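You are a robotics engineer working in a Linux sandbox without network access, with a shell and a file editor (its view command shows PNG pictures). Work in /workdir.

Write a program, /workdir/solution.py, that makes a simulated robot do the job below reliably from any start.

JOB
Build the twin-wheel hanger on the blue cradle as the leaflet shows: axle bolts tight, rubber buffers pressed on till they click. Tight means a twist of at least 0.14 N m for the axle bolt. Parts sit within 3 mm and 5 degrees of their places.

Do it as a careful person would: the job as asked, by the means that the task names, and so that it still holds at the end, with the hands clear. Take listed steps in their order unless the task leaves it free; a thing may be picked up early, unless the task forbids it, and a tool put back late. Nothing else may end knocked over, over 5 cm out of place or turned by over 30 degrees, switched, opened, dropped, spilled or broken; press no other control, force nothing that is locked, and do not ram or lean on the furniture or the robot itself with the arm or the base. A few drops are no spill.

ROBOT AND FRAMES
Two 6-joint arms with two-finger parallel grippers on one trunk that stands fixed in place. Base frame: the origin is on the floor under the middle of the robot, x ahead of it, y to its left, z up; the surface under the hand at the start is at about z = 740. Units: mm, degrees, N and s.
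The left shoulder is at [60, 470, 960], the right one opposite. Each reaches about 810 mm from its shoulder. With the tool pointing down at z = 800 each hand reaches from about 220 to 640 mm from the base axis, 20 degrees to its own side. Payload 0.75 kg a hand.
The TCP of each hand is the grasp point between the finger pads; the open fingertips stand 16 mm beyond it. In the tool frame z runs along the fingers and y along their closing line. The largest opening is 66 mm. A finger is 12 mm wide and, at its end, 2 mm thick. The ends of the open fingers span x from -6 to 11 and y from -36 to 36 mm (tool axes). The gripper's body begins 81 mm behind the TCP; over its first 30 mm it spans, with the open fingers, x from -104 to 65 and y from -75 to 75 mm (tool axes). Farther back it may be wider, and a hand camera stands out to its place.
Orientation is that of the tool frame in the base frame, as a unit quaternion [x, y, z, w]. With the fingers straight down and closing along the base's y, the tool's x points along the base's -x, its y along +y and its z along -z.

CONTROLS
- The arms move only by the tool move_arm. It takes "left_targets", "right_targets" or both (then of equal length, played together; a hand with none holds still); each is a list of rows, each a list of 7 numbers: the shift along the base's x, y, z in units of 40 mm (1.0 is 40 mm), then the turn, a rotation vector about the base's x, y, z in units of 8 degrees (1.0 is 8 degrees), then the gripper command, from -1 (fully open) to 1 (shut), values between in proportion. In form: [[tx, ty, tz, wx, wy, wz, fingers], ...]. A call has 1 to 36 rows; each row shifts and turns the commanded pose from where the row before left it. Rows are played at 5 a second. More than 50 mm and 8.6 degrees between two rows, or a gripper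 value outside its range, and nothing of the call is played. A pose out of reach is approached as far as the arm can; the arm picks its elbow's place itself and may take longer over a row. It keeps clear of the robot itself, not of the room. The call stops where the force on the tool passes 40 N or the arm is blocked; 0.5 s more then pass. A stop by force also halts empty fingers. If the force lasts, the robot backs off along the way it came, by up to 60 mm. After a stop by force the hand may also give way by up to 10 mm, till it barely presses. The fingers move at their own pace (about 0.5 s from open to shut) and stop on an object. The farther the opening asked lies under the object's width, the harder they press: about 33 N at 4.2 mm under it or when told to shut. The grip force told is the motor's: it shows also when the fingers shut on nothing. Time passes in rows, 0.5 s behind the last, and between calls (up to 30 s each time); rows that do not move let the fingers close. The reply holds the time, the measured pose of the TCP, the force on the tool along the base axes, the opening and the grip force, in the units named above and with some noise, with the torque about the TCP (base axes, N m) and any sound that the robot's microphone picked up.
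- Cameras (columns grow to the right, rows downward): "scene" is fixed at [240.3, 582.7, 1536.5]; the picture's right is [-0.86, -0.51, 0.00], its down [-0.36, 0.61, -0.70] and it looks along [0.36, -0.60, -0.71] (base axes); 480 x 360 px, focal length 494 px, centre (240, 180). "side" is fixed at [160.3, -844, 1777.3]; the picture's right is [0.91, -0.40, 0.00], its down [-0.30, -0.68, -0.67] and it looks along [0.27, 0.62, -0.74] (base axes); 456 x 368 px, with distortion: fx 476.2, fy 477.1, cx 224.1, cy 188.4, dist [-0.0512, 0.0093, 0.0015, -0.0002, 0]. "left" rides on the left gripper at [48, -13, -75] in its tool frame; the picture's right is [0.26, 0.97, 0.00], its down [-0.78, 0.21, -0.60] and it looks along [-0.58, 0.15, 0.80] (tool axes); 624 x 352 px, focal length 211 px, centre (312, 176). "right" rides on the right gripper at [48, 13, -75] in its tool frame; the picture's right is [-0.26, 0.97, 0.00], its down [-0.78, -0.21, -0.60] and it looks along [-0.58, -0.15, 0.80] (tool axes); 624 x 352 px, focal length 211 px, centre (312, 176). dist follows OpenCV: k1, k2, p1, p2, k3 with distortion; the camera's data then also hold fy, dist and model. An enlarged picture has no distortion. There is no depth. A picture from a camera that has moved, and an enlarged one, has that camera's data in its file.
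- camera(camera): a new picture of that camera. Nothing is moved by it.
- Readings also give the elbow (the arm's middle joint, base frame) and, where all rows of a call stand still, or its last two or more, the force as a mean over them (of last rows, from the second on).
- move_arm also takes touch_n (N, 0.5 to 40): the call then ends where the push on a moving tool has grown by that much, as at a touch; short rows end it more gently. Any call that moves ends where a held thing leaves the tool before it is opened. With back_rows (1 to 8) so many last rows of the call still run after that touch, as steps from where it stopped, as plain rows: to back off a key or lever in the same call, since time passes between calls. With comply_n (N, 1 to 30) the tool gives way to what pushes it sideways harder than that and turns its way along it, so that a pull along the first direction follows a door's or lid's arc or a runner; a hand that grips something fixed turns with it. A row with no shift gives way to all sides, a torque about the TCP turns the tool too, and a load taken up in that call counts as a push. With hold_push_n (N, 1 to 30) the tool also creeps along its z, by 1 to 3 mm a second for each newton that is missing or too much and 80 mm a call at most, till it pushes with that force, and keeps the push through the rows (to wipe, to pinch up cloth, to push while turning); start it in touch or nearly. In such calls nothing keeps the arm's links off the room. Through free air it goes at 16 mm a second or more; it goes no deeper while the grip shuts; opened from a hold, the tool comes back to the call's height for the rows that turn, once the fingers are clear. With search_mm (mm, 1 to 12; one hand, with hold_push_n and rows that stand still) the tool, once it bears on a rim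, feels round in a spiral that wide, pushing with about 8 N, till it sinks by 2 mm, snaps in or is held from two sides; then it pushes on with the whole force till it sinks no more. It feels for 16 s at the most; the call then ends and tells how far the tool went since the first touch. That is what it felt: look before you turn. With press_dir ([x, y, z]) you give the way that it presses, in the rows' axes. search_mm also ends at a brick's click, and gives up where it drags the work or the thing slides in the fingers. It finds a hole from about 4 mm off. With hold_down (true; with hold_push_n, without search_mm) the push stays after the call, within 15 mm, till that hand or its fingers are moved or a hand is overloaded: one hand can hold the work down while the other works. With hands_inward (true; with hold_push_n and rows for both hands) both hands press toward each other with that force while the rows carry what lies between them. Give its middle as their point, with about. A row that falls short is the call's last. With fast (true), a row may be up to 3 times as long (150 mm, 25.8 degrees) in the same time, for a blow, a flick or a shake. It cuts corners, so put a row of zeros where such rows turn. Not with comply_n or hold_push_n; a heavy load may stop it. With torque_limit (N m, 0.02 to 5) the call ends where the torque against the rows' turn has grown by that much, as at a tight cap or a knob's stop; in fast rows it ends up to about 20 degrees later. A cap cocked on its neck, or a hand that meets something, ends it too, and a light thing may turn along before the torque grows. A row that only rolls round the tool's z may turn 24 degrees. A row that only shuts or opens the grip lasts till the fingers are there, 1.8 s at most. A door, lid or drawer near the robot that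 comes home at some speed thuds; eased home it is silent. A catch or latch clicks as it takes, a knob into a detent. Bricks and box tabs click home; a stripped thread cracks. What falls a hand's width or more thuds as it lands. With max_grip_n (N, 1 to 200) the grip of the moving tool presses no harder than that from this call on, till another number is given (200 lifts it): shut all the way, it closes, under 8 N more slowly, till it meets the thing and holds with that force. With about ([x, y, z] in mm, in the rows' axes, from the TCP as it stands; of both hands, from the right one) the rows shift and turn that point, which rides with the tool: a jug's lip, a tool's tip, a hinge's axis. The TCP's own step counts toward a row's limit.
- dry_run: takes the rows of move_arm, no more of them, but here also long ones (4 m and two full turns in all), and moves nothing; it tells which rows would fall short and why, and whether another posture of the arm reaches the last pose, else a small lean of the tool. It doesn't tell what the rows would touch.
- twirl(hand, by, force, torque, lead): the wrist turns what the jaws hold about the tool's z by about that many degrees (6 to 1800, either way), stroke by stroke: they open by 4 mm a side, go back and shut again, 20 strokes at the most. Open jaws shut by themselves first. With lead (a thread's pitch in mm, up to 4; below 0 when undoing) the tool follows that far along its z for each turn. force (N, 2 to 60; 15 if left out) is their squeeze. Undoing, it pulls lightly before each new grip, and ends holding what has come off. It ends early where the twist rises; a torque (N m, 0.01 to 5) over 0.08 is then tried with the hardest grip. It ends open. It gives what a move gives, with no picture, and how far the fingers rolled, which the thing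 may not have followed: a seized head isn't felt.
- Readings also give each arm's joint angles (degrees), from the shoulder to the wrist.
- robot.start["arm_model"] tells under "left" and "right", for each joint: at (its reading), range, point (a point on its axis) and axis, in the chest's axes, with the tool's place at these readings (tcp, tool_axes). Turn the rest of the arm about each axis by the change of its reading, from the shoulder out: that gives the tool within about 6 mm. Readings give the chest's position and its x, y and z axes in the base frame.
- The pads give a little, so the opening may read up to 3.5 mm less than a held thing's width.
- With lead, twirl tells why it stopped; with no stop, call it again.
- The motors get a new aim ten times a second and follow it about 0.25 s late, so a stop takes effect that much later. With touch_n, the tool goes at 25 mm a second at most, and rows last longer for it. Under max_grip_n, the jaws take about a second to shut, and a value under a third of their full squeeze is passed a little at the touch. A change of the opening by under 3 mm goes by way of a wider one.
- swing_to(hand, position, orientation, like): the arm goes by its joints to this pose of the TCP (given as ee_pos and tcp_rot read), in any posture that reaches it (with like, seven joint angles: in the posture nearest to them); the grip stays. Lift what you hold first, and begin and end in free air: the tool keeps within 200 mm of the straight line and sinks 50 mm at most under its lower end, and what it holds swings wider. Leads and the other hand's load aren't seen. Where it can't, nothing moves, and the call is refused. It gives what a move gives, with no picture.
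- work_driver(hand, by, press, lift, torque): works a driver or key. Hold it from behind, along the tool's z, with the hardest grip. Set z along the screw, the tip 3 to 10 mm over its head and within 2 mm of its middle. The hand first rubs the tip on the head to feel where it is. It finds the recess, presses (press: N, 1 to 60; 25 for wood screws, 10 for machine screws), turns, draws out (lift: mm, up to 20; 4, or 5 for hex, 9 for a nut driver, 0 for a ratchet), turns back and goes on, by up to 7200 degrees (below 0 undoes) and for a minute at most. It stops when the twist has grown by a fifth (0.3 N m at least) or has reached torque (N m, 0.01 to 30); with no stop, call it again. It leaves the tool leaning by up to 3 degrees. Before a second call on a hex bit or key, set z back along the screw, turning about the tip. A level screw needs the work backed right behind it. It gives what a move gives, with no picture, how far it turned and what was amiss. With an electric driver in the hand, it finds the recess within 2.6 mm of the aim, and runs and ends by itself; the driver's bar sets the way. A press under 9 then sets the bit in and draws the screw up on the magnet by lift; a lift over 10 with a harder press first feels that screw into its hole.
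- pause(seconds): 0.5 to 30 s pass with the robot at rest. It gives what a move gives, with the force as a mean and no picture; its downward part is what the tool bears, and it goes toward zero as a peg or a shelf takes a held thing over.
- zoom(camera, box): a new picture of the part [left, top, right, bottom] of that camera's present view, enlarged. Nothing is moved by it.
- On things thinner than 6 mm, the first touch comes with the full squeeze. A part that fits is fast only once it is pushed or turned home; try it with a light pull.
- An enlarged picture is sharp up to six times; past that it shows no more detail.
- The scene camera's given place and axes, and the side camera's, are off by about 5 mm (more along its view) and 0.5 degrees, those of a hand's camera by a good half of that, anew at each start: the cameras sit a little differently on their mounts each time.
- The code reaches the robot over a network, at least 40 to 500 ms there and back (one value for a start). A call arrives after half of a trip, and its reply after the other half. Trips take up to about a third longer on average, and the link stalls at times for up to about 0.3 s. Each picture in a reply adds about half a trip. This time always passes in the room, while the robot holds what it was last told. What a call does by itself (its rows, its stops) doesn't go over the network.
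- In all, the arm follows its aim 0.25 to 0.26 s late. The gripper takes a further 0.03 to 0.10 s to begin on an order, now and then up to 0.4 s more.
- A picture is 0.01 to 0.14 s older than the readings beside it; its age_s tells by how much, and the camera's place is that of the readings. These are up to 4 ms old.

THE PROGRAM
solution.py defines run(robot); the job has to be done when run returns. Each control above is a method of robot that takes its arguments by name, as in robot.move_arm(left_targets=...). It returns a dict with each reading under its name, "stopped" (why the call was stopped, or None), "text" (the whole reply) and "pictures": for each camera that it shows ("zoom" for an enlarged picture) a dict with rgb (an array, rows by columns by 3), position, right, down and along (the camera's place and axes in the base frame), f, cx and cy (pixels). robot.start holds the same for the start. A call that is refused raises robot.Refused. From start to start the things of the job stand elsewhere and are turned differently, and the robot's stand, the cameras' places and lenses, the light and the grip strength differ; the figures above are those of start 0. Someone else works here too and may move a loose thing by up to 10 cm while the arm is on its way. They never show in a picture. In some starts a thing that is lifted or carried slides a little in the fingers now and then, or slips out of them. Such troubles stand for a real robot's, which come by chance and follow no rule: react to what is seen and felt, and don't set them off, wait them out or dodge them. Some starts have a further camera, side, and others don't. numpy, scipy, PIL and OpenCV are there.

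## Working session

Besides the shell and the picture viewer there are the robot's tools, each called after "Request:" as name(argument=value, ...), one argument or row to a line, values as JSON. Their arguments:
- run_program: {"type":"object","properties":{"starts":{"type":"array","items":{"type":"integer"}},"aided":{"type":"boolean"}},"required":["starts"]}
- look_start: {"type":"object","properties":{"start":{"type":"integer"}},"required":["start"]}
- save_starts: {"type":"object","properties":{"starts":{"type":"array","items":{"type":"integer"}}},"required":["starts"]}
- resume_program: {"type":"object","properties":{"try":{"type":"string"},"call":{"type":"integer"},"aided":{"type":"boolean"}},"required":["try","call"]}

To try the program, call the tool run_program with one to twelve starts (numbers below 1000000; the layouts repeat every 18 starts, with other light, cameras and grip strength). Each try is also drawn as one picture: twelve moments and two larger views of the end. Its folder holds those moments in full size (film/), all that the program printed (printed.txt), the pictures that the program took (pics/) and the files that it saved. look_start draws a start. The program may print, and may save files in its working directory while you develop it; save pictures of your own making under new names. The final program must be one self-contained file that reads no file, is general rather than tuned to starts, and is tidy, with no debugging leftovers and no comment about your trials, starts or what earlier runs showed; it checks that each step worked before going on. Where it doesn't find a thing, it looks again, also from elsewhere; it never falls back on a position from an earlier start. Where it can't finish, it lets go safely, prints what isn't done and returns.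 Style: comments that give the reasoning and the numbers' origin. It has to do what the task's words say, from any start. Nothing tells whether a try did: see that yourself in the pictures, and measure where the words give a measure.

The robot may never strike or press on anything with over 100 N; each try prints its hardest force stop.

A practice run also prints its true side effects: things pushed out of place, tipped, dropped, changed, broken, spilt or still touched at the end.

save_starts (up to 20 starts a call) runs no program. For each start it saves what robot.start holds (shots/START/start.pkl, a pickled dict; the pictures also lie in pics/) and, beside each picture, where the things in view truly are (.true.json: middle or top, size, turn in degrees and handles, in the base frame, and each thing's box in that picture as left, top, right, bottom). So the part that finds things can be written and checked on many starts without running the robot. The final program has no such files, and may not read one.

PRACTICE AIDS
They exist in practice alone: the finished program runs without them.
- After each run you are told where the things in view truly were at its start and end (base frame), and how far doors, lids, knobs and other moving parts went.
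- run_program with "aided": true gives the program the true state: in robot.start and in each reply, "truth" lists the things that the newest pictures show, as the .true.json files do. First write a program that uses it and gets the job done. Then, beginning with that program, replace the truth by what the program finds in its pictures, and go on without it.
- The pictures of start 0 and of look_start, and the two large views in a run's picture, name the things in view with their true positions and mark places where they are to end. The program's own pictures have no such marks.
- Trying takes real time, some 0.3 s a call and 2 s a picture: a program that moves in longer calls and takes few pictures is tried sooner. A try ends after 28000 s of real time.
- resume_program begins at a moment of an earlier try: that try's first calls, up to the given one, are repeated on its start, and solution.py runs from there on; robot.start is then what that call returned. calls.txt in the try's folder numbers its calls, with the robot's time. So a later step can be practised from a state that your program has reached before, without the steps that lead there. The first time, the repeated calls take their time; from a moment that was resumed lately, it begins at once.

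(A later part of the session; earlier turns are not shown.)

```bash
cd /workdir; ls; wc -l src/*.py solution.py; cat dev/dbg.py; cat dev/x.py; cat dev/build.py
```

```text
dev
pics
runs
shots
solution.py
src
start0
    94 src/a_math.py
   153 src/b_shapes.py
   247 src/c_vision.py
   111 src/d_things.py
   298 src/e_arm.py
   136 src/f_find.py
   133 src/g_plan.py
   218 src/h_bench.py
   274 src/i_hands.py
   402 src/j_job.py
  2144 solution.py
  4210 total


# ---- dev only ----
import pickle,time,traceback
LOG=[]; TM={}
class Spy:
    def __init__(s,r): s.r=r; s.n=0; s.start=r.start; s.Refused=r.Refused; s.truth=None; s.time=0
    def __getattr__(s,name):
        def call(**k):
            s.n+=1; t0=time.time(); o=getattr(s.r,name)(**k); TM[name]=TM.get(name,0)+time.time()-t0; s.time=o.get('time',s.time)
            for p in o.get('pictures',{}).values(): p['call']=s.n
            if o.get('truth'): s.truth=o['truth']; LOG.append(dict(kind='truth',n=s.n,truth=o['truth']))
            if name=='move_arm' or name=='pause':
                t=o['text']; sd='left' if 'left_targets' in k else 'right'
                LOG.append(dict(kind='move',n=s.n,side=sd,text=t,time=o['time'],pos=o[sd+'_ee_pos'],rot=o[sd+'_tcp_rot'],F=o[sd+'_wrist_force'],M=o[sd+'_moment'],w=o[sd+'_gripper_width'],stopped=o['stopped']))
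            return o
        return call
_pinit=Picture.__init__
def _p(self,d): _pinit(self,d); self.call=d.get('call')
Picture.__init__=_p
_fit=fit
def _bd(b): return dict(name=b.name,T=b.T.copy(),held=b.held)
def fit(views,bodies,freedoms,scene=(),coarse=True):
    import sys
    V=views if isinstance(views,list) else [views]; before=[b.T.copy() for b in bodies]; T0=V[-1].T.copy()
    r=_fit(views,bodies,freedoms,scene,coarse)
    for v in V: LOG.append(dict(kind='fit',by=sys._getframe(1).f_code.co_name,n=SPY.n,calls=[p.call for p in v.pictures],T=v.T.copy(),T0=T0,fingers=[f.T.copy() for f in v.fingers],before=before,
        bodies=[_bd(b) for b in bodies],scene=[_bd(b) for b in scene if b not in bodies],res=[r[b] for b in bodies],moved=[f.moved for f in freedoms],sd=[np.sqrt(np.diag(f.doubt)) for f in freedoms],grey=getattr(v,'grey',None)))
    return r
_play=Arm.play
def _pl(self,*a,**k):
    import sys
    try: return _play(self,*a,**k)
    finally: LOG.append(dict(kind='play',by=sys._getframe(1).f_code.co_name+'<'+sys._getframe(2).f_code.co_name,n=SPY.n,side=self.side,T=self.T,q=self.q.copy(),aim=self.aim,way=self.way.copy(),part=None if self.part is None else self.part.T.copy(),w=self.width))
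Arm.play=_pl
def dump(J):
    A=[{k:(v.copy() if hasattr(v,'copy') else v) for k,v in a.__dict__.items() if k not in('robot','part')} for a in J.arms]
    return dict(arms=A,fixed=[b.T for b in (J.cradle,J.frame,J.board,J.rest)],loose=[_bd(b) for b in J.loose],built=[_bd(b) for b in J.built],lost=J.lost_at,wood=J.wood)
def restore(J,S):
    for a,d in zip(J.arms,S['arms']): a.__dict__.update(dict(clicked=False,held_width=0,**{}),**d)
    for b,T in zip((J.cradle,J.frame,J.board,J.rest),S['fixed']): b.T=T
    def mk(d):
        if d['name']=='frame': return J.frame
        p=Part(d['name']); p.T=d['T']; return p
    J.loose=[mk(d) for d in S['loose']]; J.built=[mk(d) for d in S['built']]; J.lost_at=S.get('lost')
def resumed(robot,run,name):
    m=[e for e in pickle.load(open(f'/workdir/runs/{run}/log.pkl','rb')) if e['kind']=='mark' and e['name']==name][-1]
    init=Arm.__init__; Arm.__init__=lambda s,r,side: s.__dict__.update(robot=r,part=None)
    J=Job(robot); Arm.__init__=init; restore(J,m['state']); robot.n=m['n']
    return J
def go_on(robot,run,name,last=None):
    """the real run from a mark on"""
    global Job
    J=resumed(robot,run,name); K=list(J.steps); K=K[K.index(name)+1:K.index(last)+1 if last else None]
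    J.steps={k:J.steps[k] for k in K}; Job=lambda r:J; _run(robot)
def mark(J,name): LOG.append(dict(kind='mark',name=name,n=SPY.n,time=SPY.time,state=dump(J)))
def note(*a):
    if a[0]=='left':
        LIMIT.append(0)
        if len(LIMIT)>5: raise RuntimeError('too many barrow moves')
    t=' '.join(str(x) for x in a).replace('np.float64',''); LOG.append(dict(kind='note',n=SPY.n,text=t))
_run=run; _print=print
LIMIT=[7]
def print(*a):
    _pr(*a); LIMIT[0]-=1
    if LIMIT[0]==0: raise RuntimeError('too many troubles')
def _pr(*a): _print(SPY.n,*[str(x).replace('; the commanded pose is now the measured one','')[:(50 if str(x).startswith('Not done') else 130)] for x in a]); LOG.append(dict(kind='note',n=SPY.n,text='!! '+' '.join(map(str,a))))
def run(robot):
    global SPY
    SPY=Spy(robot); np.set_printoptions(precision=1,suppress=True,linewidth=200); t=time.time()
    try: dev(SPY)
    except Exception: _pr(' < '.join(f'{f.name}:{f.lineno}' for f in traceback.extract_tb(__import__('sys').exc_info()[2])[::-1]),traceback.format_exc().strip().split('\n')[-1])
    finally:
        pickle.dump(LOG,open('log.pkl','wb')); _pr('calls',SPY.n,'sim',round(SPY.time),'real',round(time.time()-t))
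def upto(robot,last):
    global Job
    J=Job(robot); K=list(J.steps); J.steps={k:J.steps[k] for k in K[:K.index(last)+1]}; Job=lambda r:J; _run(robot)
def dev(robot): _run(robot)
import sys,glob
parts=[open(f).read() for f in sorted(glob.glob('/workdir/src/[a-z]_*.py'))]+[open('/workdir/dev/'+f).read() for f in sys.argv[1:]]
open('/workdir/solution.py','w').write(''.join(parts))
compile(''.join(parts),'s','exec')
```

```bash
cd /workdir; cat src/j_job.py
```

```text
# ----------------------------------------------------------------------------------------------
# The job, in the leaflet's order
# ----------------------------------------------------------------------------------------------

# The height of each part's underside over the frame's when it is home.
SEATS = dict(wheel=PLATE, bush=PLATE, washer=PLATE + 27, bolt=PLATE + 29 - 30.5, buffer=PLATE)
THREAD, PITCH = 3.5, 1.2        # a loose bolt stands this high over its seat, and is tight after three turns


class Job(Hands):
    def __init__(self, robot):
        super().__init__(robot)
        self.obstacles = []     # where the fingertips met something that was not seen
        self.steps = {'find the cradle': self.begin, 'put the frame on its pins': self.place_frame}
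        for actions in ([('slide in the {} wheel', self.place_wheel)], [('put in the {} bush', self.place_bush)],
                        [('lay on the {} washer', self.place_washer)],
                        [('put in the {} bolt', self.place_bolt), ('tighten the {} bolt', self.tighten)],
                        [('press on the {} buffer', self.place_buffer)]):
            for name, side in SIDES.items():
                self.steps.update({words.format(name): partial(action, side) for words, action in actions})

    def seat(self, name, side):
        return self.frame.T @ pose([0, side * (STUD_Y if name == 'buffer' else AXLE_Y), SEATS[name]])

    def seated(self, name, side):
        return next(part for part in self.built if part.name == name and (part.p - self.frame.p)[1] * side > 0)

    def choose(self, name, side):
        """The part that is in a hand already, or else the one nearest to its seat."""
        for arm in self.arms:
            if arm.part:
                return arm.part
        self.search(name)
        parts = [part for part in self.loose if part.name == name]
        if not parts:
            raise Trouble(f'no {name} is to be found')
        return min(parts, key=lambda part: norm(part.p - self.seat(name, side)[:3, 3]))

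    def inspect(self, arm, thing, seat):
        """Rises and looks at a thing that was let go at its seat; gives how far it is off (mm)."""
        self.rise(arm)
        thing.T = seat()
        self.locate(arm, thing, seat)
        note(thing.name, 'off', thing.p - seat()[:3, 3])
        return thing.p - seat()[:3, 3]

    def accept(self, part):
        self.loose.remove(part)
        self.built.append(part)

    def place_frame(self):
        """The frame is lifted onto the cradle by its tail. That grip has neither the reach nor the room to set
        it on the pins, so it is wheeled there by a fork."""
        frame, seat = self.frame, self.cradle.T @ FRAME_SEAT
        for _ in range(7):
            self.search('frame')
            if frame.T is None:
                raise Trouble('the frame is not to be found')
            at_pins = app(frame.T @ inv(FRAME_SEAT), PIVOT) - app(self.cradle.T, PIVOT)
            note('frame', frame.p - seat[:3, 3], rotvec(frame.T[:3, :3]), at_pins)
            if frame.held:
                self.put_away(next(arm for arm in self.arms if arm.part))
            elif norm(at_pins[:2]) < 2 and max(frame.p[2] - seat[2, 3], at_pins[2]) < 2.5 and norm(rotvec(frame.T[:3, :3])) < 3:
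                frame.T = level(frame.T, seat[2, 3])
                self.built.append(frame)
                return
            elif self.on_cradle(frame.T):
                self.wheel_frame(seat, True)
            elif self.plan_lift(frame.T, 1.5):
                self.lift_frame()
            else:
                self.look_over_frame()
                if not self.plan_lift(frame.T, 1.5):
                    self.wheel_frame(self.place_to_lift_from(), False)
        raise Trouble('the frame does not get onto its pins')

    def on_cradle(self, T):
        return (abs(app(inv(self.cradle.T) @ T, [*FRAME_WEIGHT_AT, 0])[:2]) < [90, 122]).all()

    def look_at_frame(self, arm):
        view = self.locate(arm, self.frame)
        if not self.on_cradle(self.frame.T):
            self.measure_rest(view)

    def look_over_frame(self):
        ways = self.room(self.frame).reaches(self.arms, self.frame, self.frame.T)
        if not ways:
            raise Trouble('the frame is out of reach')
        arm, key = min(ways, key=lambda key: ways[key][0])
        self.use(arm)
        self.travel(arm, raised(ways[arm, key][1], 70), FULLY_OPEN)
        self.look_at_frame(arm)

    def plan_lift(self, T, gap):
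        """The easiest arm and grip to take the frame from a pose to the cradle, with this gap round the fingers."""
        room, options = self.room(self.frame), []
        for grip in map(tail_grip, (15, 20, 25, 30)):
            sweep = [app(T @ pose([-back, 0, 0]) @ grip, hand_points(opening)[0]) for back, opening in ((6, 46), (0, 46), (0, 38))]
            if room.gap(np.vstack(sweep), self.frame) > gap and all(norm(app(T @ grip, TIP) - spot) > 10 for spot in self.obstacles):
                options += [(strain(arm, T @ grip) + room.crowding(T @ grip, 46, self.frame) + strain(arm, stage @ grip), arm, grip)
                            for arm in self.arms for stage in self.stages(self.frame)]
        best = min(options, key=lambda option: option[0], default=[np.inf])
        return best[1:] if best[0] < 20 else None

    def place_to_lift_from(self):
        """The nearest pose on the wooden rest that leaves room for the fingers under the tail."""
        steps = np.r_[np.arange(-36, 37, 6), np.arange(48, 200, 16), -np.arange(48, 200, 16)]
        for x, y, turn in sorted(product(steps, steps, (0, 15, -15, 30, -30)), key=lambda move: norm(move[:2]) + 2 * abs(move[2])):
            T = level(self.frame.T, BENCH) @ pose([x, y, 0]) @ about([-30, 0, 0], rz(turn))
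            if abs(self.floor(app(T, self.frame.underside), self.frame).max() - BENCH - REST_TOP) < 1:      # on the rest and on nothing else
                T = self.frame_at_rest(T)
                if self.plan_lift(T, 4):
                    note('shift', x, y, turn)
                    return T
        raise Trouble('there is no way to get the fingers under the frame')

    def lift_frame(self):
        frame, over = self.frame, None
        for _ in range(3):
            plan = self.plan_lift(frame.T, 1.5)
            if not plan:
                return
            arm, grip = plan
            behind = frame.T @ pose([-5, 0, 0]) @ grip
            if over is not None and arm is over[0] and (abs(pose_error(behind, over[1])) < 11).all():
                break
            over = arm, behind
            self.use(arm)
            self.travel(arm, raised(behind, HOVER + 15), FULLY_OPEN)
            self.look_at_frame(arm)
        note('lift', arm.side[0], round(angle(grip[:3, 2], -UP)))
        if self.descend(arm, behind, 46, 14) > 2:
            self.obstacles.append(app(frame.T @ grip, TIP))
            raise Trouble('the fingers do not get down beside the tail of the frame')
        # The fingers push the frame ahead of them, before and after they have centred it, to be sure of the touch.
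        for ahead in (2.5, 4.5):
            arm.set_fingers(41)
            for _ in range(3):
                arm.nudge(frame.T @ pose([ahead, 0, 0]) @ grip, TIP)
            arm.set_fingers(0, max_grip_n=HARDEST)
        frame.T, start = arm.T @ inv(grip), arm.T
        if not 33 < arm.width < 38:
            raise Trouble('the grip on the frame failed')
        self.take_hold(arm, frame, inv(grip))
        try:
            self.rise(arm, 14)
            self.measure_hold(arm, (frame.middle, frame.radius))
            note('hold', pose_error(inv(arm.in_hand), grip, TIP))
            if norm(rotvec((arm.in_hand @ grip)[:3, :3])) > 5:
                raise Trouble('the frame tips in the fingers')
        except Trouble:
            arm.in_hand = inv(grip)
            arm.follow(arm.line(start), 4, push=0)
            self.let_go(arm)
            arm.follow(arm.line(behind), 4, push=0)
            raise

    def wheel_frame(self, goal, onto_pins):
        """Moves the frame like a barrow: a fork is lifted, and the far end of the crossbar slides along, so that
        the grip bears no twist. On the cradle the tail is lifted 7 mm over the pins. On the bench it goes higher,
        or it would drag the rest along."""
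        frame, room = self.frame, self.room(self.frame)
        floor, high = (BENCH + CRADLE_TOP, 17) if self.on_cradle(goal) else (BENCH, 36)

        def tilted(T, side, height=high):
            return level(T, floor) @ about([0, -118 * side, 0], rx(side * height / 118 / RAD))

        def ways(T):
            drag = {side: max(-self.rest.gap(app(tilted(T, side), frame.underside)), 0) if self.rest.T is not None else 0 for side in (1, -1)}
            return {(arm, key): [(cost + strain(arm, tilted(T, key[1][0]) @ inv(T) @ tool)) / 2 + drag[key[1][0]]]
                    for (arm, key), (cost, tool, *_) in room.reaches(self.arms, frame, T).items()}

        here = ways(frame.T)
        cost, arm, key = best_carry(here, ways(goal))
        if cost > 25:       # half the turn, for now
            goal, onto_pins = self.frame_at_rest(goal @ pose(R=rz(heading((inv(goal) @ frame.T)[:, 0]) / 2))), False
            cost, arm, key = best_carry(here, ways(goal))
        if cost == np.inf:
            raise Trouble('the frame is out of reach')
        note('wheel', arm.side[0], key, round(cost, 1))
        self.pick(arm, key, frame)
        tool = lambda T, height=high: tilted(T, key[1][0], height) @ inv(arm.in_hand)
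        try:
            arm.load *= 0.7
            up = tool(frame.T)
            arm.follow([*arm.line(up), *arm.line(tool(goal), up)], 8, push=0)
            if onto_pins:
                for height in (16, 13):
                    self.measure_hold(arm, (frame.middle, frame.radius))
                    arm.settle(tool(goal, height), self.lead_point(arm), 0.7, 5)
                left = arm.lower(tool(goal, 0), self.lead_point(arm), 1.5, 10, PIN_TOP - 4, 25, partial(tool, goal))
                note('left', round(left, 1))
                arm.relax()
            else:
                arm.follow(arm.line(goal @ inv(arm.in_hand)), 5, push=arm.load)
        finally:
            self.let_go(arm)
        self.rise(arm)
        frame.T = goal
        self.look_at_frame(arm)

    def place_wheel(self, side):
        """The wheel is set on the wooden pad, which is as high as the frame's plate, and slid into the fork."""
        wheel, seat = self.choose('wheel', side), lambda: self.seat('wheel', side)
        in_fork = not wheel.held and norm(wheel.p - seat()[:3, 3]) < 43
        arm = self.fetch(wheel, seat(), not in_fork)
        if not in_fork:
            goal = self.bring(arm, lambda: seat() @ pose([-48, 0, 0]), planned=seat())
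            arm.lower(raised(goal, -3), self.lead_point(arm), 1.5, 7)
        centred = lambda: pose([*(seat()[:2, 3] - wheel.p[:2]), 0]) @ arm.T
        try:
            arm.follow(arm.line(centred()), 6, push=1.5)
            self.measure_hold(arm, (wheel.middle, 40))
            arm.settle(centred(), self.lead_point(arm), 0.4, 6)
        finally:        # lifted from under the fork, it would take the frame along
            self.let_go(arm)
        if norm(self.inspect(arm, wheel, seat)[:2]) > 1.5:      # the chamfer of its bore takes up 2.6 mm
            raise Trouble('the wheel is not under the hole of its fork')
        self.accept(wheel)

    def place_bush(self, side):
        """The bush falls the last 3.5 mm, as the fingertips reach under its flange."""
        bush, over = self.choose('bush', side), lambda: raised(self.seat('bush', side), 3.5)
        arm = self.fetch(bush, over())
        entry = FORK_TOP - PLATE - 3.5
        goal = self.bring(arm, over, entry, watched=True)
        if arm.lower(goal, self.lead_point(arm), 1.5, 8, entry - 10, 30) > entry - 10:       # 4 mm into the wheel
            raise Trouble('the bush does not go in')
        self.let_go(arm)
        if norm(self.inspect(arm, bush, lambda: self.seat('bush', side))) > 3:
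            raise Trouble('the bush is not down in its hole')
        bush.T = level(bush.T, self.seat('bush', side)[2, 3])
        self.accept(bush)

    def place_washer(self, side):
        """A washer is as wide as the flange under it: a light squeeze on both brings them into line."""
        washer, bush = self.choose('washer', side), self.seated('bush', side)
        seat = lambda: pose([*app(bush.T, 27 * UP)[:2], self.seat('washer', side)[2, 3]])
        tips_at = lambda height: raised(goal, seat()[2, 3] + height - self.fingertip_height(arm, goal))
        off = washer.p - seat()[:3, 3]
        if washer.held or norm(off) > 8:
            arm = self.fetch(washer, seat())
            goal = self.bring(arm, seat, 2.0)
            arm.lower(tips_at(0.5), self.lead_point(arm), 1.0, 6)
            arm.settle(tips_at(0.5), self.lead_point(arm), 0.6, 3)
            self.let_go(arm, 4)
            arm.lower(tips_at(-2.5), TIP, 1.5, 8)
        else:       # it lies off the middle: the fingers have to close along that line
            poses = [(10 * (1 - (T[:2, 1] @ unit(off[:2])) ** 2), T) for key, _, poses in grips(washer, seat()) if key[1] == 'top' for _, T in poses]
            (_, goal, opening), arm = min(((self.room().easiest(arm, poses, 26, washer), arm) for arm in self.arms), key=lambda way: way[0][0])
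            if goal is None:
                raise Trouble('the washer is out of reach')
            self.use(arm)
            self.travel(arm, raised(goal, HOVER), FULLY_OPEN)
            self.locate(arm, washer)
            self.descend(arm, tips_at(-2.5), opening)
        arm.set_fingers(0, max_grip_n=6)
        self.let_go(arm)
        if norm(self.inspect(arm, washer, seat)[:2]) > 1.6:      # the bush's chamfer takes up 1.8 mm
            raise Trouble('the washer is not in line with its bush')
        self.accept(washer)

    def place_bolt(self, side):
        """The tip is aimed at the washer's hole, and from there on at the thread."""
        bolt, washer = self.choose('bolt', side), self.seated('washer', side)
        loose = lambda: raised(self.seat('bolt', side), THREAD)
        arm = self.fetch(bolt, raised(loose(), 14))
        entry = SEATS['washer'] + washer.height - SEATS['bolt'] - THREAD
        goal = self.bring(arm, lambda: pose([*washer.p[:2], loose()[2, 3]]), entry, watched=True, beside=washer)
        point = self.lead_point(arm)
        arm.lower(raised(goal, entry - 3.5), point, 0.8, 6, patience=25)
        goal = self.tool_for(arm, loose(), goal)
        arm.lower(raised(goal, max(washer.p[2] + 4 - self.fingertip_height(arm, goal), 1)), point, 2.0, 8, patience=15)
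        note('bolt in', bolt.p - loose()[:3, 3])
        if bolt.p[2] > loose()[2, 3] + entry - 8:       # so deep in, it falls the rest of the way
            raise Trouble('the bolt does not go in')
        self.let_go(arm)
        self.rise(arm)
        bolt.T = loose()
        if self.find_head(arm, bolt, side) is None:
            self.forget(bolt)
            raise Trouble('the bolt does not stand in its bush')
        self.accept(bolt)

    def find_head(self, arm, bolt, side):
        """Measures a bolt that stands in its bush; gives its height over its seat, None if it isn't there."""
        view = self.sight(arm, (app(self.seat('bolt', side), bolt.grip * UP), 22))
        seat, options = self.seat('bolt', side), []
        for height, yaw in product((0.5, THREAD), (0, 20, 40)):
            bolt.T = raised(seat, height) @ pose(R=rz(yaw))
            freedom = Freedom(bolt, [0.8, 0.8, 1.5, 0.7, 0.7, 7], pose(app(bolt.T, bolt.grip * UP)))
            options.append((fit(view, [bolt], [freedom], self.known)[bolt][0], bolt.T))
        share, bolt.T = max(options, key=lambda option: option[0])
        note('head', round(share, 2), bolt.p - seat[:3, 3])
        return bolt.p[2] - seat[2, 3] if share > 0.45 else None

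    def plan_strokes(self, bolt):
        """The arm, the lean and the first azimuth with which a stroke of 60 degrees round a bolt is easiest."""
        room, options = self.room(), []
        for arm, lean, first in product(self.arms, range(10, 55, 5), range(-90, 150, 10)):
            poses = [head_grip(bolt, lean, first - turn) for turn in (0, 30, 60)]
            cost = sum(strain(arm, T) for T in poses)
            if cost < np.inf:
                options.append((cost + sum(room.crowding(T, 34, bolt) for T in poses), arm, lean, first))
        best = min(options, key=lambda option: option[0], default=[np.inf])
        if best[0] == np.inf:
            raise Trouble('the bolt is out of reach')
        return best

    def tighten(self, side):
        """The leaning hand swings round the bolt in strokes of 60 degrees, from one pair of flats to the next.

        Once the bolt is tight, the head's corners prise the fingers apart. Against the hardest grip that takes
        about 0.3 N m, twice what is asked, and the thread bears it."""
        bolt = self.seated('bolt', side)
        cost, arm, lean, first = self.plan_strokes(bolt)
        tool = partial(head_grip, bolt, lean)
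        arc = lambda start, end: [arm.joints(tool(azimuth)) for azimuth in np.linspace(start, end, 13)[1:]]
        note('turn', arm.side[0], lean, first, round(cost, 1))
        self.use(arm)
        self.travel(arm, raised(tool(first - 30), HOVER), FULLY_OPEN)
        height = self.find_head(arm, bolt, side)
        if height is None:
            raise Trouble('the head of the bolt is not to be made out')
        start = first - (first - heading(bolt.T[:, 0]) - 30) % 60       # here the fingers face two flats
        arm.follow(arm.line(raised(tool(start), HOVER)))
        self.descend(arm, tool(start), 34)
        arm.set_fingers(0, max_grip_n=HARDEST)
        for stroke in range(28):
            # Near its seat the bolt is felt every 15 degrees, so that the fingers never ride over the corners.
            near = height - stroke * PITCH / 6 < 1.4
            marks, narrowest = np.linspace(start, first - 60, 5 if near else 2), np.inf
            for a, b in zip(marks, marks[1:]):
                arm.follow(arc(a, b), 40, 0, bool(a == start), push=2)
                narrowest = min(narrowest, arm.width, 18.6)     # the flats are 19 mm apart, and the pads give
                if arm.width > narrowest + 0.6 and arm.twist > 0.0055 * arm.squeeze:
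                    note('tight', stroke, arm.width, arm.twist, arm.squeeze)
                    self.let_go(arm, 6)
                    self.rise(arm)
                    height = self.find_head(arm, bolt, side)
                    if height is None or height > THREAD / 2 + 0.3:
                        raise Trouble('the bolt is stiff, but its head is not seen on the washer')
                    return
            if not 15 < arm.width < 23:
                raise Trouble('the fingers have lost the head of the bolt')
            arm.follow(arc(first - 60, first), 40, 34, True)
            start = first
        raise Trouble('the bolt does not get tight')

    def place_buffer(self, side):
        buffer, seat = self.choose('buffer', side), lambda: self.seat('buffer', side)
        entry = STUD_TOP - PLATE
        on_stud = not buffer.held and norm(buffer.p - seat()[:3, 3]) < entry
        arm = self.fetch(buffer, seat(), not on_stud)
        arm.clicked = False
        if not on_stud:
            goal = self.bring(arm, seat, entry, watched=True)
            if arm.lower(raised(goal, entry - 5), self.lead_point(arm), 1.0, 10, 2, 35) > 2.5:
                raise Trouble('the buffer does not go onto its stud')
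        try:
            for push in (4, 6, 9, 12, 16, 20):
                if not arm.clicked:
                    down = np.clip(buffer.p[2] - seat()[2, 3], 0, 3.5) + 0.5
                    arm.follow(arm.line(raised(arm.T, -down)), 2, push=push)
            note('buffer', arm.clicked, push, buffer.p - seat()[:3, 3])
            arm.relax()
            # The bolts have turned the frame to the end of its play; the buffer is a handle to set it straight.
            straighten = about(app(self.cradle.T, PIVOT), rz(-heading(self.frame.T[:, 0])))
            arm.settle(straighten @ arm.T, TIP, 1.0, 6)
            for thing in self.built:
                thing.T = straighten @ thing.T
        finally:        # pulled up, it would take the frame along
            self.let_go(arm)
        off = self.inspect(arm, buffer, seat)
        note('yaw', heading(self.frame.T[:, 0]))
        if norm(off) > 3 or not (arm.clicked or on_stud):      # after two pushes of 20 N it can't go further
            raise Trouble('the buffer has not clicked home')
        self.accept(buffer)


def run(robot):
    job, troubles = Job(robot), (Trouble, robot.Refused, np.linalg.LinAlgError)
    left, tries = list(job.steps), 0
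    while left and tries < 7:
        try:
            if tries and job.cradle.T is not None:
                job.recover()
            job.steps[left[0]]()
            mark(job, left[0])
            left, tries = left[1:], 0
        except troubles as trouble:
            print(f'{left[0]}: {trouble}')
            tries += 1
    for arm in job.arms:
        for action in ([lambda arm: job.recover()] if left else []) + [lambda arm: arm.part and job.put_away(arm), job.park]:
            try:
                action(arm)
            except troubles as trouble:
                print(trouble)
    print('Not done: ' + '; '.join(left) if left else 'The hanger is built.')
```

Request:
run_program(
  starts=[132,144,165,159,152,138],
)

```text
start 132: the program ran to its end; ended at 1587 s after 923 calls; force stops 0; side effects: none; picture: runs/026_start132/film.png
truly, at the start (base frame, mm): hanger frame middle [525.0, 257.0, 766.0], turned 94.0 degrees; nylon wheel middle [381.0, -158.0, 749.0], turned 8.0 degrees; brass bush middle [566.0, -193.0, 773.0], turned -91.0 degrees; axle washer middle [516.0, -192.0, 770.0], turned -91.0 degrees; nylon wheel middle [373.0, -260.0, 749.0], turned 69.0 degrees; brass bush middle [565.0, -245.0, 773.0], turned -91.0 degrees; axle washer middle [515.0, -244.0, 770.0], turned -91.0 degrees; axle bolt middle [676.0, -91.0, 747.0], turned -32.0 degrees; rubber buffer middle [466.0, -192.0, 769.0], turned -91.0 degrees; axle bolt middle [660.0, -342.0, 747.0], turned -106.0 degrees; rubber buffer middle [465.0, -244.0, 769.0], turned -91.0 degrees; coil spring middle [395.0, -430.0, 751.0], turned -95.0 degrees; nylon guide middle [485.0, -395.0, 753.0], turned -84.0 degrees; frame rest middle [496.0, 258.0, 746.0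], turned -158.0 degrees; nylon guide middle [475.0, -455.0, 753.0], turned -98.0 degrees; axle board middle [541.0, -218.0, 756.0], turned -91.0 degrees
truly, at the end (base frame, mm): hanger frame middle [536.0, 0.0, 770.0], turned -90.0 degrees; nylon wheel middle [584.0, 50.0, 769.0], turned 46.0 degrees; brass bush middle [584.0, 50.0, 773.0], turned -56.0 degrees; axle washer middle [584.0, 50.0, 788.0], turned -143.0 degrees; nylon wheel middle [584.0, -50.0, 769.0], turned 173.0 degrees; brass bush middle [584.0, -49.0, 773.0], turned 5.0 degrees; axle washer middle [584.0, -50.0, 788.0], turned 6.0 degrees; axle bolt middle [584.0, 50.0, 778.0], turned 92.0 degrees; rubber buffer middle [584.0, 106.0, 770.0], turned 155.0 degrees; axle bolt middle [585.0, -50.0, 778.0], turned 77.0 degrees; rubber buffer middle [585.0, -106.0, 770.0], turned 85.0 degrees; coil spring middle [395.0, -430.0, 751.0], turned -95.0 degrees; anti-jump disc middle [395.0, 530.0, 749.0], turned -90.0 degrees; anti-jump disc middle [410.0, 450.0, 749.0], turned -90.0 degrees; nylon guide middle [475.0, -455.0, 753.0], turned -98.0 degrees; nylon guide middle [485.0, -395.0, 753.0], turned -84.0 degrees
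446 lay on the left washer: the washer is not in line with its bush
923 The hanger is built.
923 calls 923 sim 1587 real 2323

start 144: the program ran to its end; ended at 730 s after 617 calls; force stops 0; side effects: none; picture: runs/026_start144/film.png
truly, at the start (base frame, mm): hanger frame middle [592.0, 225.0, 767.0], turned -76.0 degrees; nylon wheel middle [421.0, 29.0, 749.0], turned 155.0 degrees; brass bush middle [598.0, -167.0, 773.0], turned -84.0 degrees; axle washer middle [548.0, -172.0, 770.0], turned -84.0 degrees; nylon wheel middle [410.0, -346.0, 749.0], turned 171.0 degrees; brass bush middle [603.0, -219.0, 773.0], turned -84.0 degrees; axle washer middle [553.0, -224.0, 770.0], turned -84.0 degrees; axle bolt middle [581.0, -300.0, 747.0], turned -135.0 degrees; rubber buffer middle [498.0, -177.0, 769.0], turned -84.0 degrees; axle bolt middle [407.0, -231.0, 747.0], turned -14.0 degrees; rubber buffer middle [503.0, -229.0, 769.0], turned -84.0 degrees; coil spring middle [395.0, -430.0, 751.0], turned -95.0 degrees; nylon guide middle [485.0, -395.0, 753.0], turned -84.0 degrees; nylon guide middle [475.0, -455.0, 753.0], turned -98.0 degrees; frame rest middle [580.0, 235.0, 746.0], turned -173.0 degrees; axle board middle [575.0, -195.0, 756.0], turned -84.0 degrees
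truly, at the end (base frame, mm): hanger frame middle [536.0, 1.0, 770.0], turned -90.0 degrees; nylon wheel middle [584.0, 50.0, 769.0], turned 112.0 degrees; brass bush middle [584.0, 51.0, 773.0], turned 46.0 degrees; axle washer middle [548.0, -173.0, 770.0], turned -85.0 degrees; nylon wheel middle [585.0, -50.0, 769.0], turned 9.0 degrees; brass bush middle [583.0, -31.0, 789.0], turned -143.0 degrees; axle washer middle [553.0, -224.0, 770.0], turned -85.0 degrees; axle bolt middle [581.0, -300.0, 747.0], turned -135.0 degrees; rubber buffer middle [498.0, -177.0, 769.0], turned -85.0 degrees; axle bolt middle [407.0, -231.0, 747.0], turned -14.0 degrees; rubber buffer middle [503.0, -229.0, 769.0], turned -85.0 degrees; wax pot middle [510.0, 435.0, 763.0], turned -90.0 degrees; coil spring middle [395.0, -430.0, 751.0], turned -95.0 degrees; track stop middle [611.0, 440.0, 758.0], turned 82.0 degrees; anti-jump disc middle [410.0, 450.0, 749.0], turned -90.0 degrees; floor guide middle [510.0, 525.0, 757.0], turned -102.0 degrees
73 put the frame on its pins: the left arm was stopped in row 25 (left hand): the held thing left the tool
359 put in the right bush: the bush does not go in
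401 put in the right bush: the right arm was stopped in row 1 (right hand): the held thing left the tool
461 put in the right bush: no bush is to be found
513 put in the right bush: no bush is to be found
565 put in the right bush: no bush is to be found
617 put in the right bush: no bush is to be found
617 print:2132 < run:2058 < dev:2144 < run:2137 RuntimeError: too many troubles
617 calls 617 sim 730 real 1136

start 165: the program ran to its end; ended at 240 s after 182 calls; force stops 0; side effects: none; picture: runs/026_start165/film.png
truly, at the start (base frame, mm): hanger frame middle [494.0, 213.0, 766.0], turned -18.0 degrees; nylon wheel middle [313.0, 0.0, 749.0], turned -154.0 degrees; brass bush middle [508.0, -252.0, 773.0], turned -93.0 degrees; axle washer middle [458.0, -249.0, 770.0], turned -93.0 degrees; nylon wheel middle [309.0, -369.0, 749.0], turned -146.0 degrees; brass bush middle [505.0, -304.0, 773.0], turned -93.0 degrees; axle washer middle [455.0, -301.0, 770.0], turned -93.0 degrees; axle bolt middle [494.0, -192.0, 747.0], turned -95.0 degrees; rubber buffer middle [408.0, -246.0, 769.0], turned -93.0 degrees; axle bolt middle [608.0, -166.0, 747.0], turned 102.0 degrees; rubber buffer middle [405.0, -298.0, 769.0], turned -93.0 degrees; nylon guide middle [435.0, -445.0, 753.0], turned -84.0 degrees; axle board middle [481.0, -277.0, 756.0], turned -93.0 degrees; coil spring middle [345.0, -480.0, 751.0], turned -95.0 degrees; nylon guide middle [425.0, -505.0, 753.0], turned -98.0 degrees; frame rest middle [507.0, 231.0, 746.0], turned -174.0 degrees
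truly, at the end (base frame, mm): hanger frame middle [486.0, -49.0, 770.0], turned -90.0 degrees; nylon wheel middle [313.0, 0.0, 749.0], turned -154.0 degrees; brass bush middle [508.0, -252.0, 773.0], turned -93.0 degrees; axle washer middle [458.0, -249.0, 770.0], turned -93.0 degrees; nylon wheel middle [309.0, -369.0, 749.0], turned -146.0 degrees; brass bush middle [505.0, -304.0, 773.0], turned -93.0 degrees; axle washer middle [455.0, -301.0, 770.0], turned -93.0 degrees; axle bolt middle [494.0, -192.0, 747.0], turned -95.0 degrees; rubber buffer middle [408.0, -246.0, 769.0], turned -93.0 degrees; axle bolt middle [608.0, -166.0, 747.0], turned 102.0 degrees; rubber buffer middle [405.0, -298.0, 769.0], turned -93.0 degrees; coil spring middle [345.0, -480.0, 751.0], turned -95.0 degrees; nylon guide middle [425.0, -505.0, 753.0], turned -98.0 degrees; nylon guide middle [435.0, -445.0, 753.0], turned -84.0 degrees; frame rest middle [507.0, 232.0, 746.0], turned -174.0 degrees; axle board middle [481.0, -277.0, 756.0], turned -93.0 degrees
128 slide in the left wheel: the left arm did not get where it was sent
137 slide in the left wheel: the left arm did not get where it was sent
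146 slide in the left wheel: the left arm did not get where it was sent
155 slide in the left wheel: the left arm did not get where it was sent
164 slide in the left wheel: the left arm did not get where it was sent
173 slide in the left wheel: the left arm did not get where it was sent
182 slide in the left wheel: the left arm did not get where it was sent
182 print:2132 < run:2058 < dev:2144 < run:2137 RuntimeError: too many troubles
182 calls 182 sim 240 real 349

start 159: the program ran to its end; ended at 1350 s after 854 calls; force stops 0; side effects: none; picture: runs/026_start159/film.png
truly, at the start (base frame, mm): hanger frame middle [407.0, 387.0, 766.0], turned 166.0 degrees; nylon wheel middle [360.0, 197.0, 749.0], turned -56.0 degrees; brass bush middle [559.0, -100.0, 773.0], turned -90.0 degrees; axle washer middle [509.0, -100.0, 770.0], turned -90.0 degrees; nylon wheel middle [377.0, -208.0, 749.0], turned 105.0 degrees; brass bush middle [560.0, -152.0, 773.0], turned -90.0 degrees; axle washer middle [510.0, -152.0, 770.0], turned -90.0 degrees; axle bolt middle [418.0, -34.0, 747.0], turned -78.0 degrees; rubber buffer middle [459.0, -100.0, 769.0], turned -90.0 degrees; axle bolt middle [347.0, 13.0, 747.0], turned 173.0 degrees; rubber buffer middle [460.0, -152.0, 769.0], turned -90.0 degrees; coil spring middle [345.0, -330.0, 751.0], turned -95.0 degrees; frame rest middle [367.0, 376.0, 746.0], turned -173.0 degrees; nylon guide middle [435.0, -295.0, 753.0], turned -84.0 degrees; axle board middle [535.0, -126.0, 756.0], turned -90.0 degrees; nylon guide middle [425.0, -355.0, 753.0], turned -98.0 degrees
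truly, at the end (base frame, mm): hanger frame middle [486.0, 99.0, 770.0], turned -90.0 degrees; nylon wheel middle [535.0, 149.0, 769.0], turned 152.0 degrees; brass bush middle [535.0, 149.0, 773.0], turned 41.0 degrees; axle washer middle [535.0, 149.0, 788.0], turned -95.0 degrees; nylon wheel middle [534.0, 49.0, 769.0], turned -3.0 degrees; brass bush middle [534.0, 49.0, 773.0], turned -29.0 degrees; axle washer middle [534.0, 49.0, 788.0], turned -13.0 degrees; axle bolt middle [535.0, 149.0, 778.0], turned -36.0 degrees; rubber buffer middle [535.0, 205.0, 770.0], turned -116.0 degrees; axle bolt middle [534.0, 49.0, 778.0], turned 72.0 degrees; rubber buffer middle [534.0, -7.0, 770.0], turned 21.0 degrees; latch bar middle [345.0, -530.0, 746.0], turned -88.0 degrees; anti-jump disc middle [360.0, 550.0, 749.0], turned -90.0 degrees; frame rest middle [367.0, 375.0, 746.0], turned -174.0 degrees; wax pot middle [460.0, 535.0, 763.0], turned -90.0 degrees; coil spring middle [345.0, -330.0, 751.0], turned -95.0 degrees
198 slide in the left wheel: the left arm was stopped in row 8 (left hand): the held thing left the tool
854 The hanger is built.
854 calls 854 sim 1350 real 2071

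start 152: the program ran to its end; ended at 1516 s after 923 calls; force stops 0; side effects: none; picture: runs/026_start152/film.png
truly, at the start (base frame, mm): hanger frame middle [519.0, 212.0, 766.0], turned 174.0 degrees; nylon wheel middle [343.0, -165.0, 749.0], turned -58.0 degrees; brass bush middle [540.0, -194.0, 773.0], turned -91.0 degrees; axle washer middle [490.0, -194.0, 770.0], turned -91.0 degrees; nylon wheel middle [318.0, -268.0, 749.0], turned -159.0 degrees; brass bush middle [539.0, -246.0, 773.0], turned -91.0 degrees; axle washer middle [489.0, -246.0, 770.0], turned -91.0 degrees; axle bolt middle [613.0, -331.0, 747.0], turned 166.0 degrees; rubber buffer middle [440.0, -193.0, 769.0], turned -91.0 degrees; axle bolt middle [602.0, 12.0, 747.0], turned -35.0 degrees; rubber buffer middle [439.0, -245.0, 769.0], turned -91.0 degrees; nylon guide middle [435.0, -395.0, 753.0], turned -84.0 degrees; nylon guide middle [425.0, -455.0, 753.0], turned -98.0 degrees; coil spring middle [345.0, -430.0, 751.0], turned -95.0 degrees; axle board middle [514.0, -220.0, 756.0], turned -91.0 degrees; latch plate middle [545.0, -435.0, 749.0], turned -87.0 degrees
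truly, at the end (base frame, mm): hanger frame middle [486.0, 0.0, 770.0], turned -91.0 degrees; nylon wheel middle [535.0, 49.0, 769.0], turned -23.0 degrees; brass bush middle [535.0, 49.0, 773.0], turned -30.0 degrees; axle washer middle [535.0, 49.0, 788.0], turned -19.0 degrees; nylon wheel middle [533.0, -51.0, 769.0], turned -32.0 degrees; brass bush middle [533.0, -51.0, 773.0], turned -1.0 degrees; axle washer middle [533.0, -51.0, 788.0], turned 11.0 degrees; axle bolt middle [534.0, -51.0, 778.0], turned 33.0 degrees; rubber buffer middle [536.0, 105.0, 770.0], turned -68.0 degrees; axle bolt middle [535.0, 49.0, 778.0], turned -14.0 degrees; rubber buffer middle [533.0, -107.0, 770.0], turned 131.0 degrees; anti-jump disc middle [345.0, 530.0, 749.0], turned -90.0 degrees; coil spring middle [345.0, -430.0, 751.0], turned -95.0 degrees; anti-jump disc middle [360.0, 450.0, 749.0], turned -90.0 degrees; nylon guide middle [425.0, -455.0, 753.0], turned -98.0 degrees; nylon guide middle [435.0, -395.0, 753.0], turned -84.0 degrees
624 tighten the left bolt: the left arm was stopped in row 4 (left hand): the held thing left the tool
923 The hanger is built.
923 calls 923 sim 1516 real 2306

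start 138: the program ran to its end; ended at 1102 s after 669 calls; force stops 0; side effects: none; picture: runs/026_start138/film.png
truly, at the start (base frame, mm): hanger frame middle [473.0, 327.0, 766.0], turned -62.0 degrees; nylon wheel middle [358.0, 111.0, 749.0], turned 163.0 degrees; brass bush middle [540.0, -99.0, 773.0], turned -90.0 degrees; axle washer middle [490.0, -99.0, 770.0], turned -90.0 degrees; nylon wheel middle [344.0, -77.0, 749.0], turned 7.0 degrees; brass bush middle [540.0, -151.0, 773.0], turned -90.0 degrees; axle washer middle [490.0, -151.0, 770.0], turned -90.0 degrees; axle bolt middle [566.0, -208.0, 747.0], turned 25.0 degrees; rubber buffer middle [440.0, -99.0, 769.0], turned -90.0 degrees; axle bolt middle [593.0, -11.0, 747.0], turned 168.0 degrees; rubber buffer middle [440.0, -151.0, 769.0], turned -90.0 degrees; nylon guide middle [435.0, -295.0, 753.0], turned -84.0 degrees; coil spring middle [345.0, -330.0, 751.0], turned -95.0 degrees; axle board middle [515.0, -125.0, 756.0], turned -90.0 degrees; nylon guide middle [425.0, -355.0, 753.0], turned -98.0 degrees; latch plate middle [545.0, -335.0, 749.0], turned -87.0 degrees
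truly, at the end (base frame, mm): hanger frame middle [486.0, 101.0, 770.0], turned -89.0 degrees; nylon wheel middle [358.0, 111.0, 749.0], turned 163.0 degrees; brass bush middle [540.0, -99.0, 773.0], turned -90.0 degrees; axle washer middle [490.0, -99.0, 770.0], turned -90.0 degrees; nylon wheel middle [533.0, 151.0, 769.0], turned 68.0 degrees; brass bush middle [540.0, -151.0, 773.0], turned -90.0 degrees; axle washer middle [490.0, -151.0, 770.0], turned -90.0 degrees; axle bolt middle [566.0, -208.0, 747.0], turned 25.0 degrees; rubber buffer middle [440.0, -99.0, 769.0], turned -90.0 degrees; axle bolt middle [593.0, -11.0, 747.0], turned 168.0 degrees; rubber buffer middle [440.0, -151.0, 769.0], turned -90.0 degrees; frame rest middle [509.0, 365.0, 746.0], turned 175.0 degrees; latch bar middle [345.0, -530.0, 746.0], turned -88.0 degrees; wax pot middle [460.0, 535.0, 763.0], turned -90.0 degrees; track stop middle [561.0, 540.0, 758.0], turned 82.0 degrees; nylon guide middle [425.0, -355.0, 753.0], turned -98.0 degrees
72 put the frame on its pins: the frame tips in the fingers
222 slide in the left wheel: the wheel is not where it was expected
399 slide in the right wheel: no wheel is to be found
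465 slide in the right wheel: no wheel is to be found
533 slide in the right wheel: no wheel is to be found
596 slide in the right wheel: no wheel is to be found
669 slide in the right wheel: no wheel is to be found
669 print:2132 < run:2058 < dev:2144 < run:2137 RuntimeError: too many troubles
669 calls 669 sim 1101 real 1367
```

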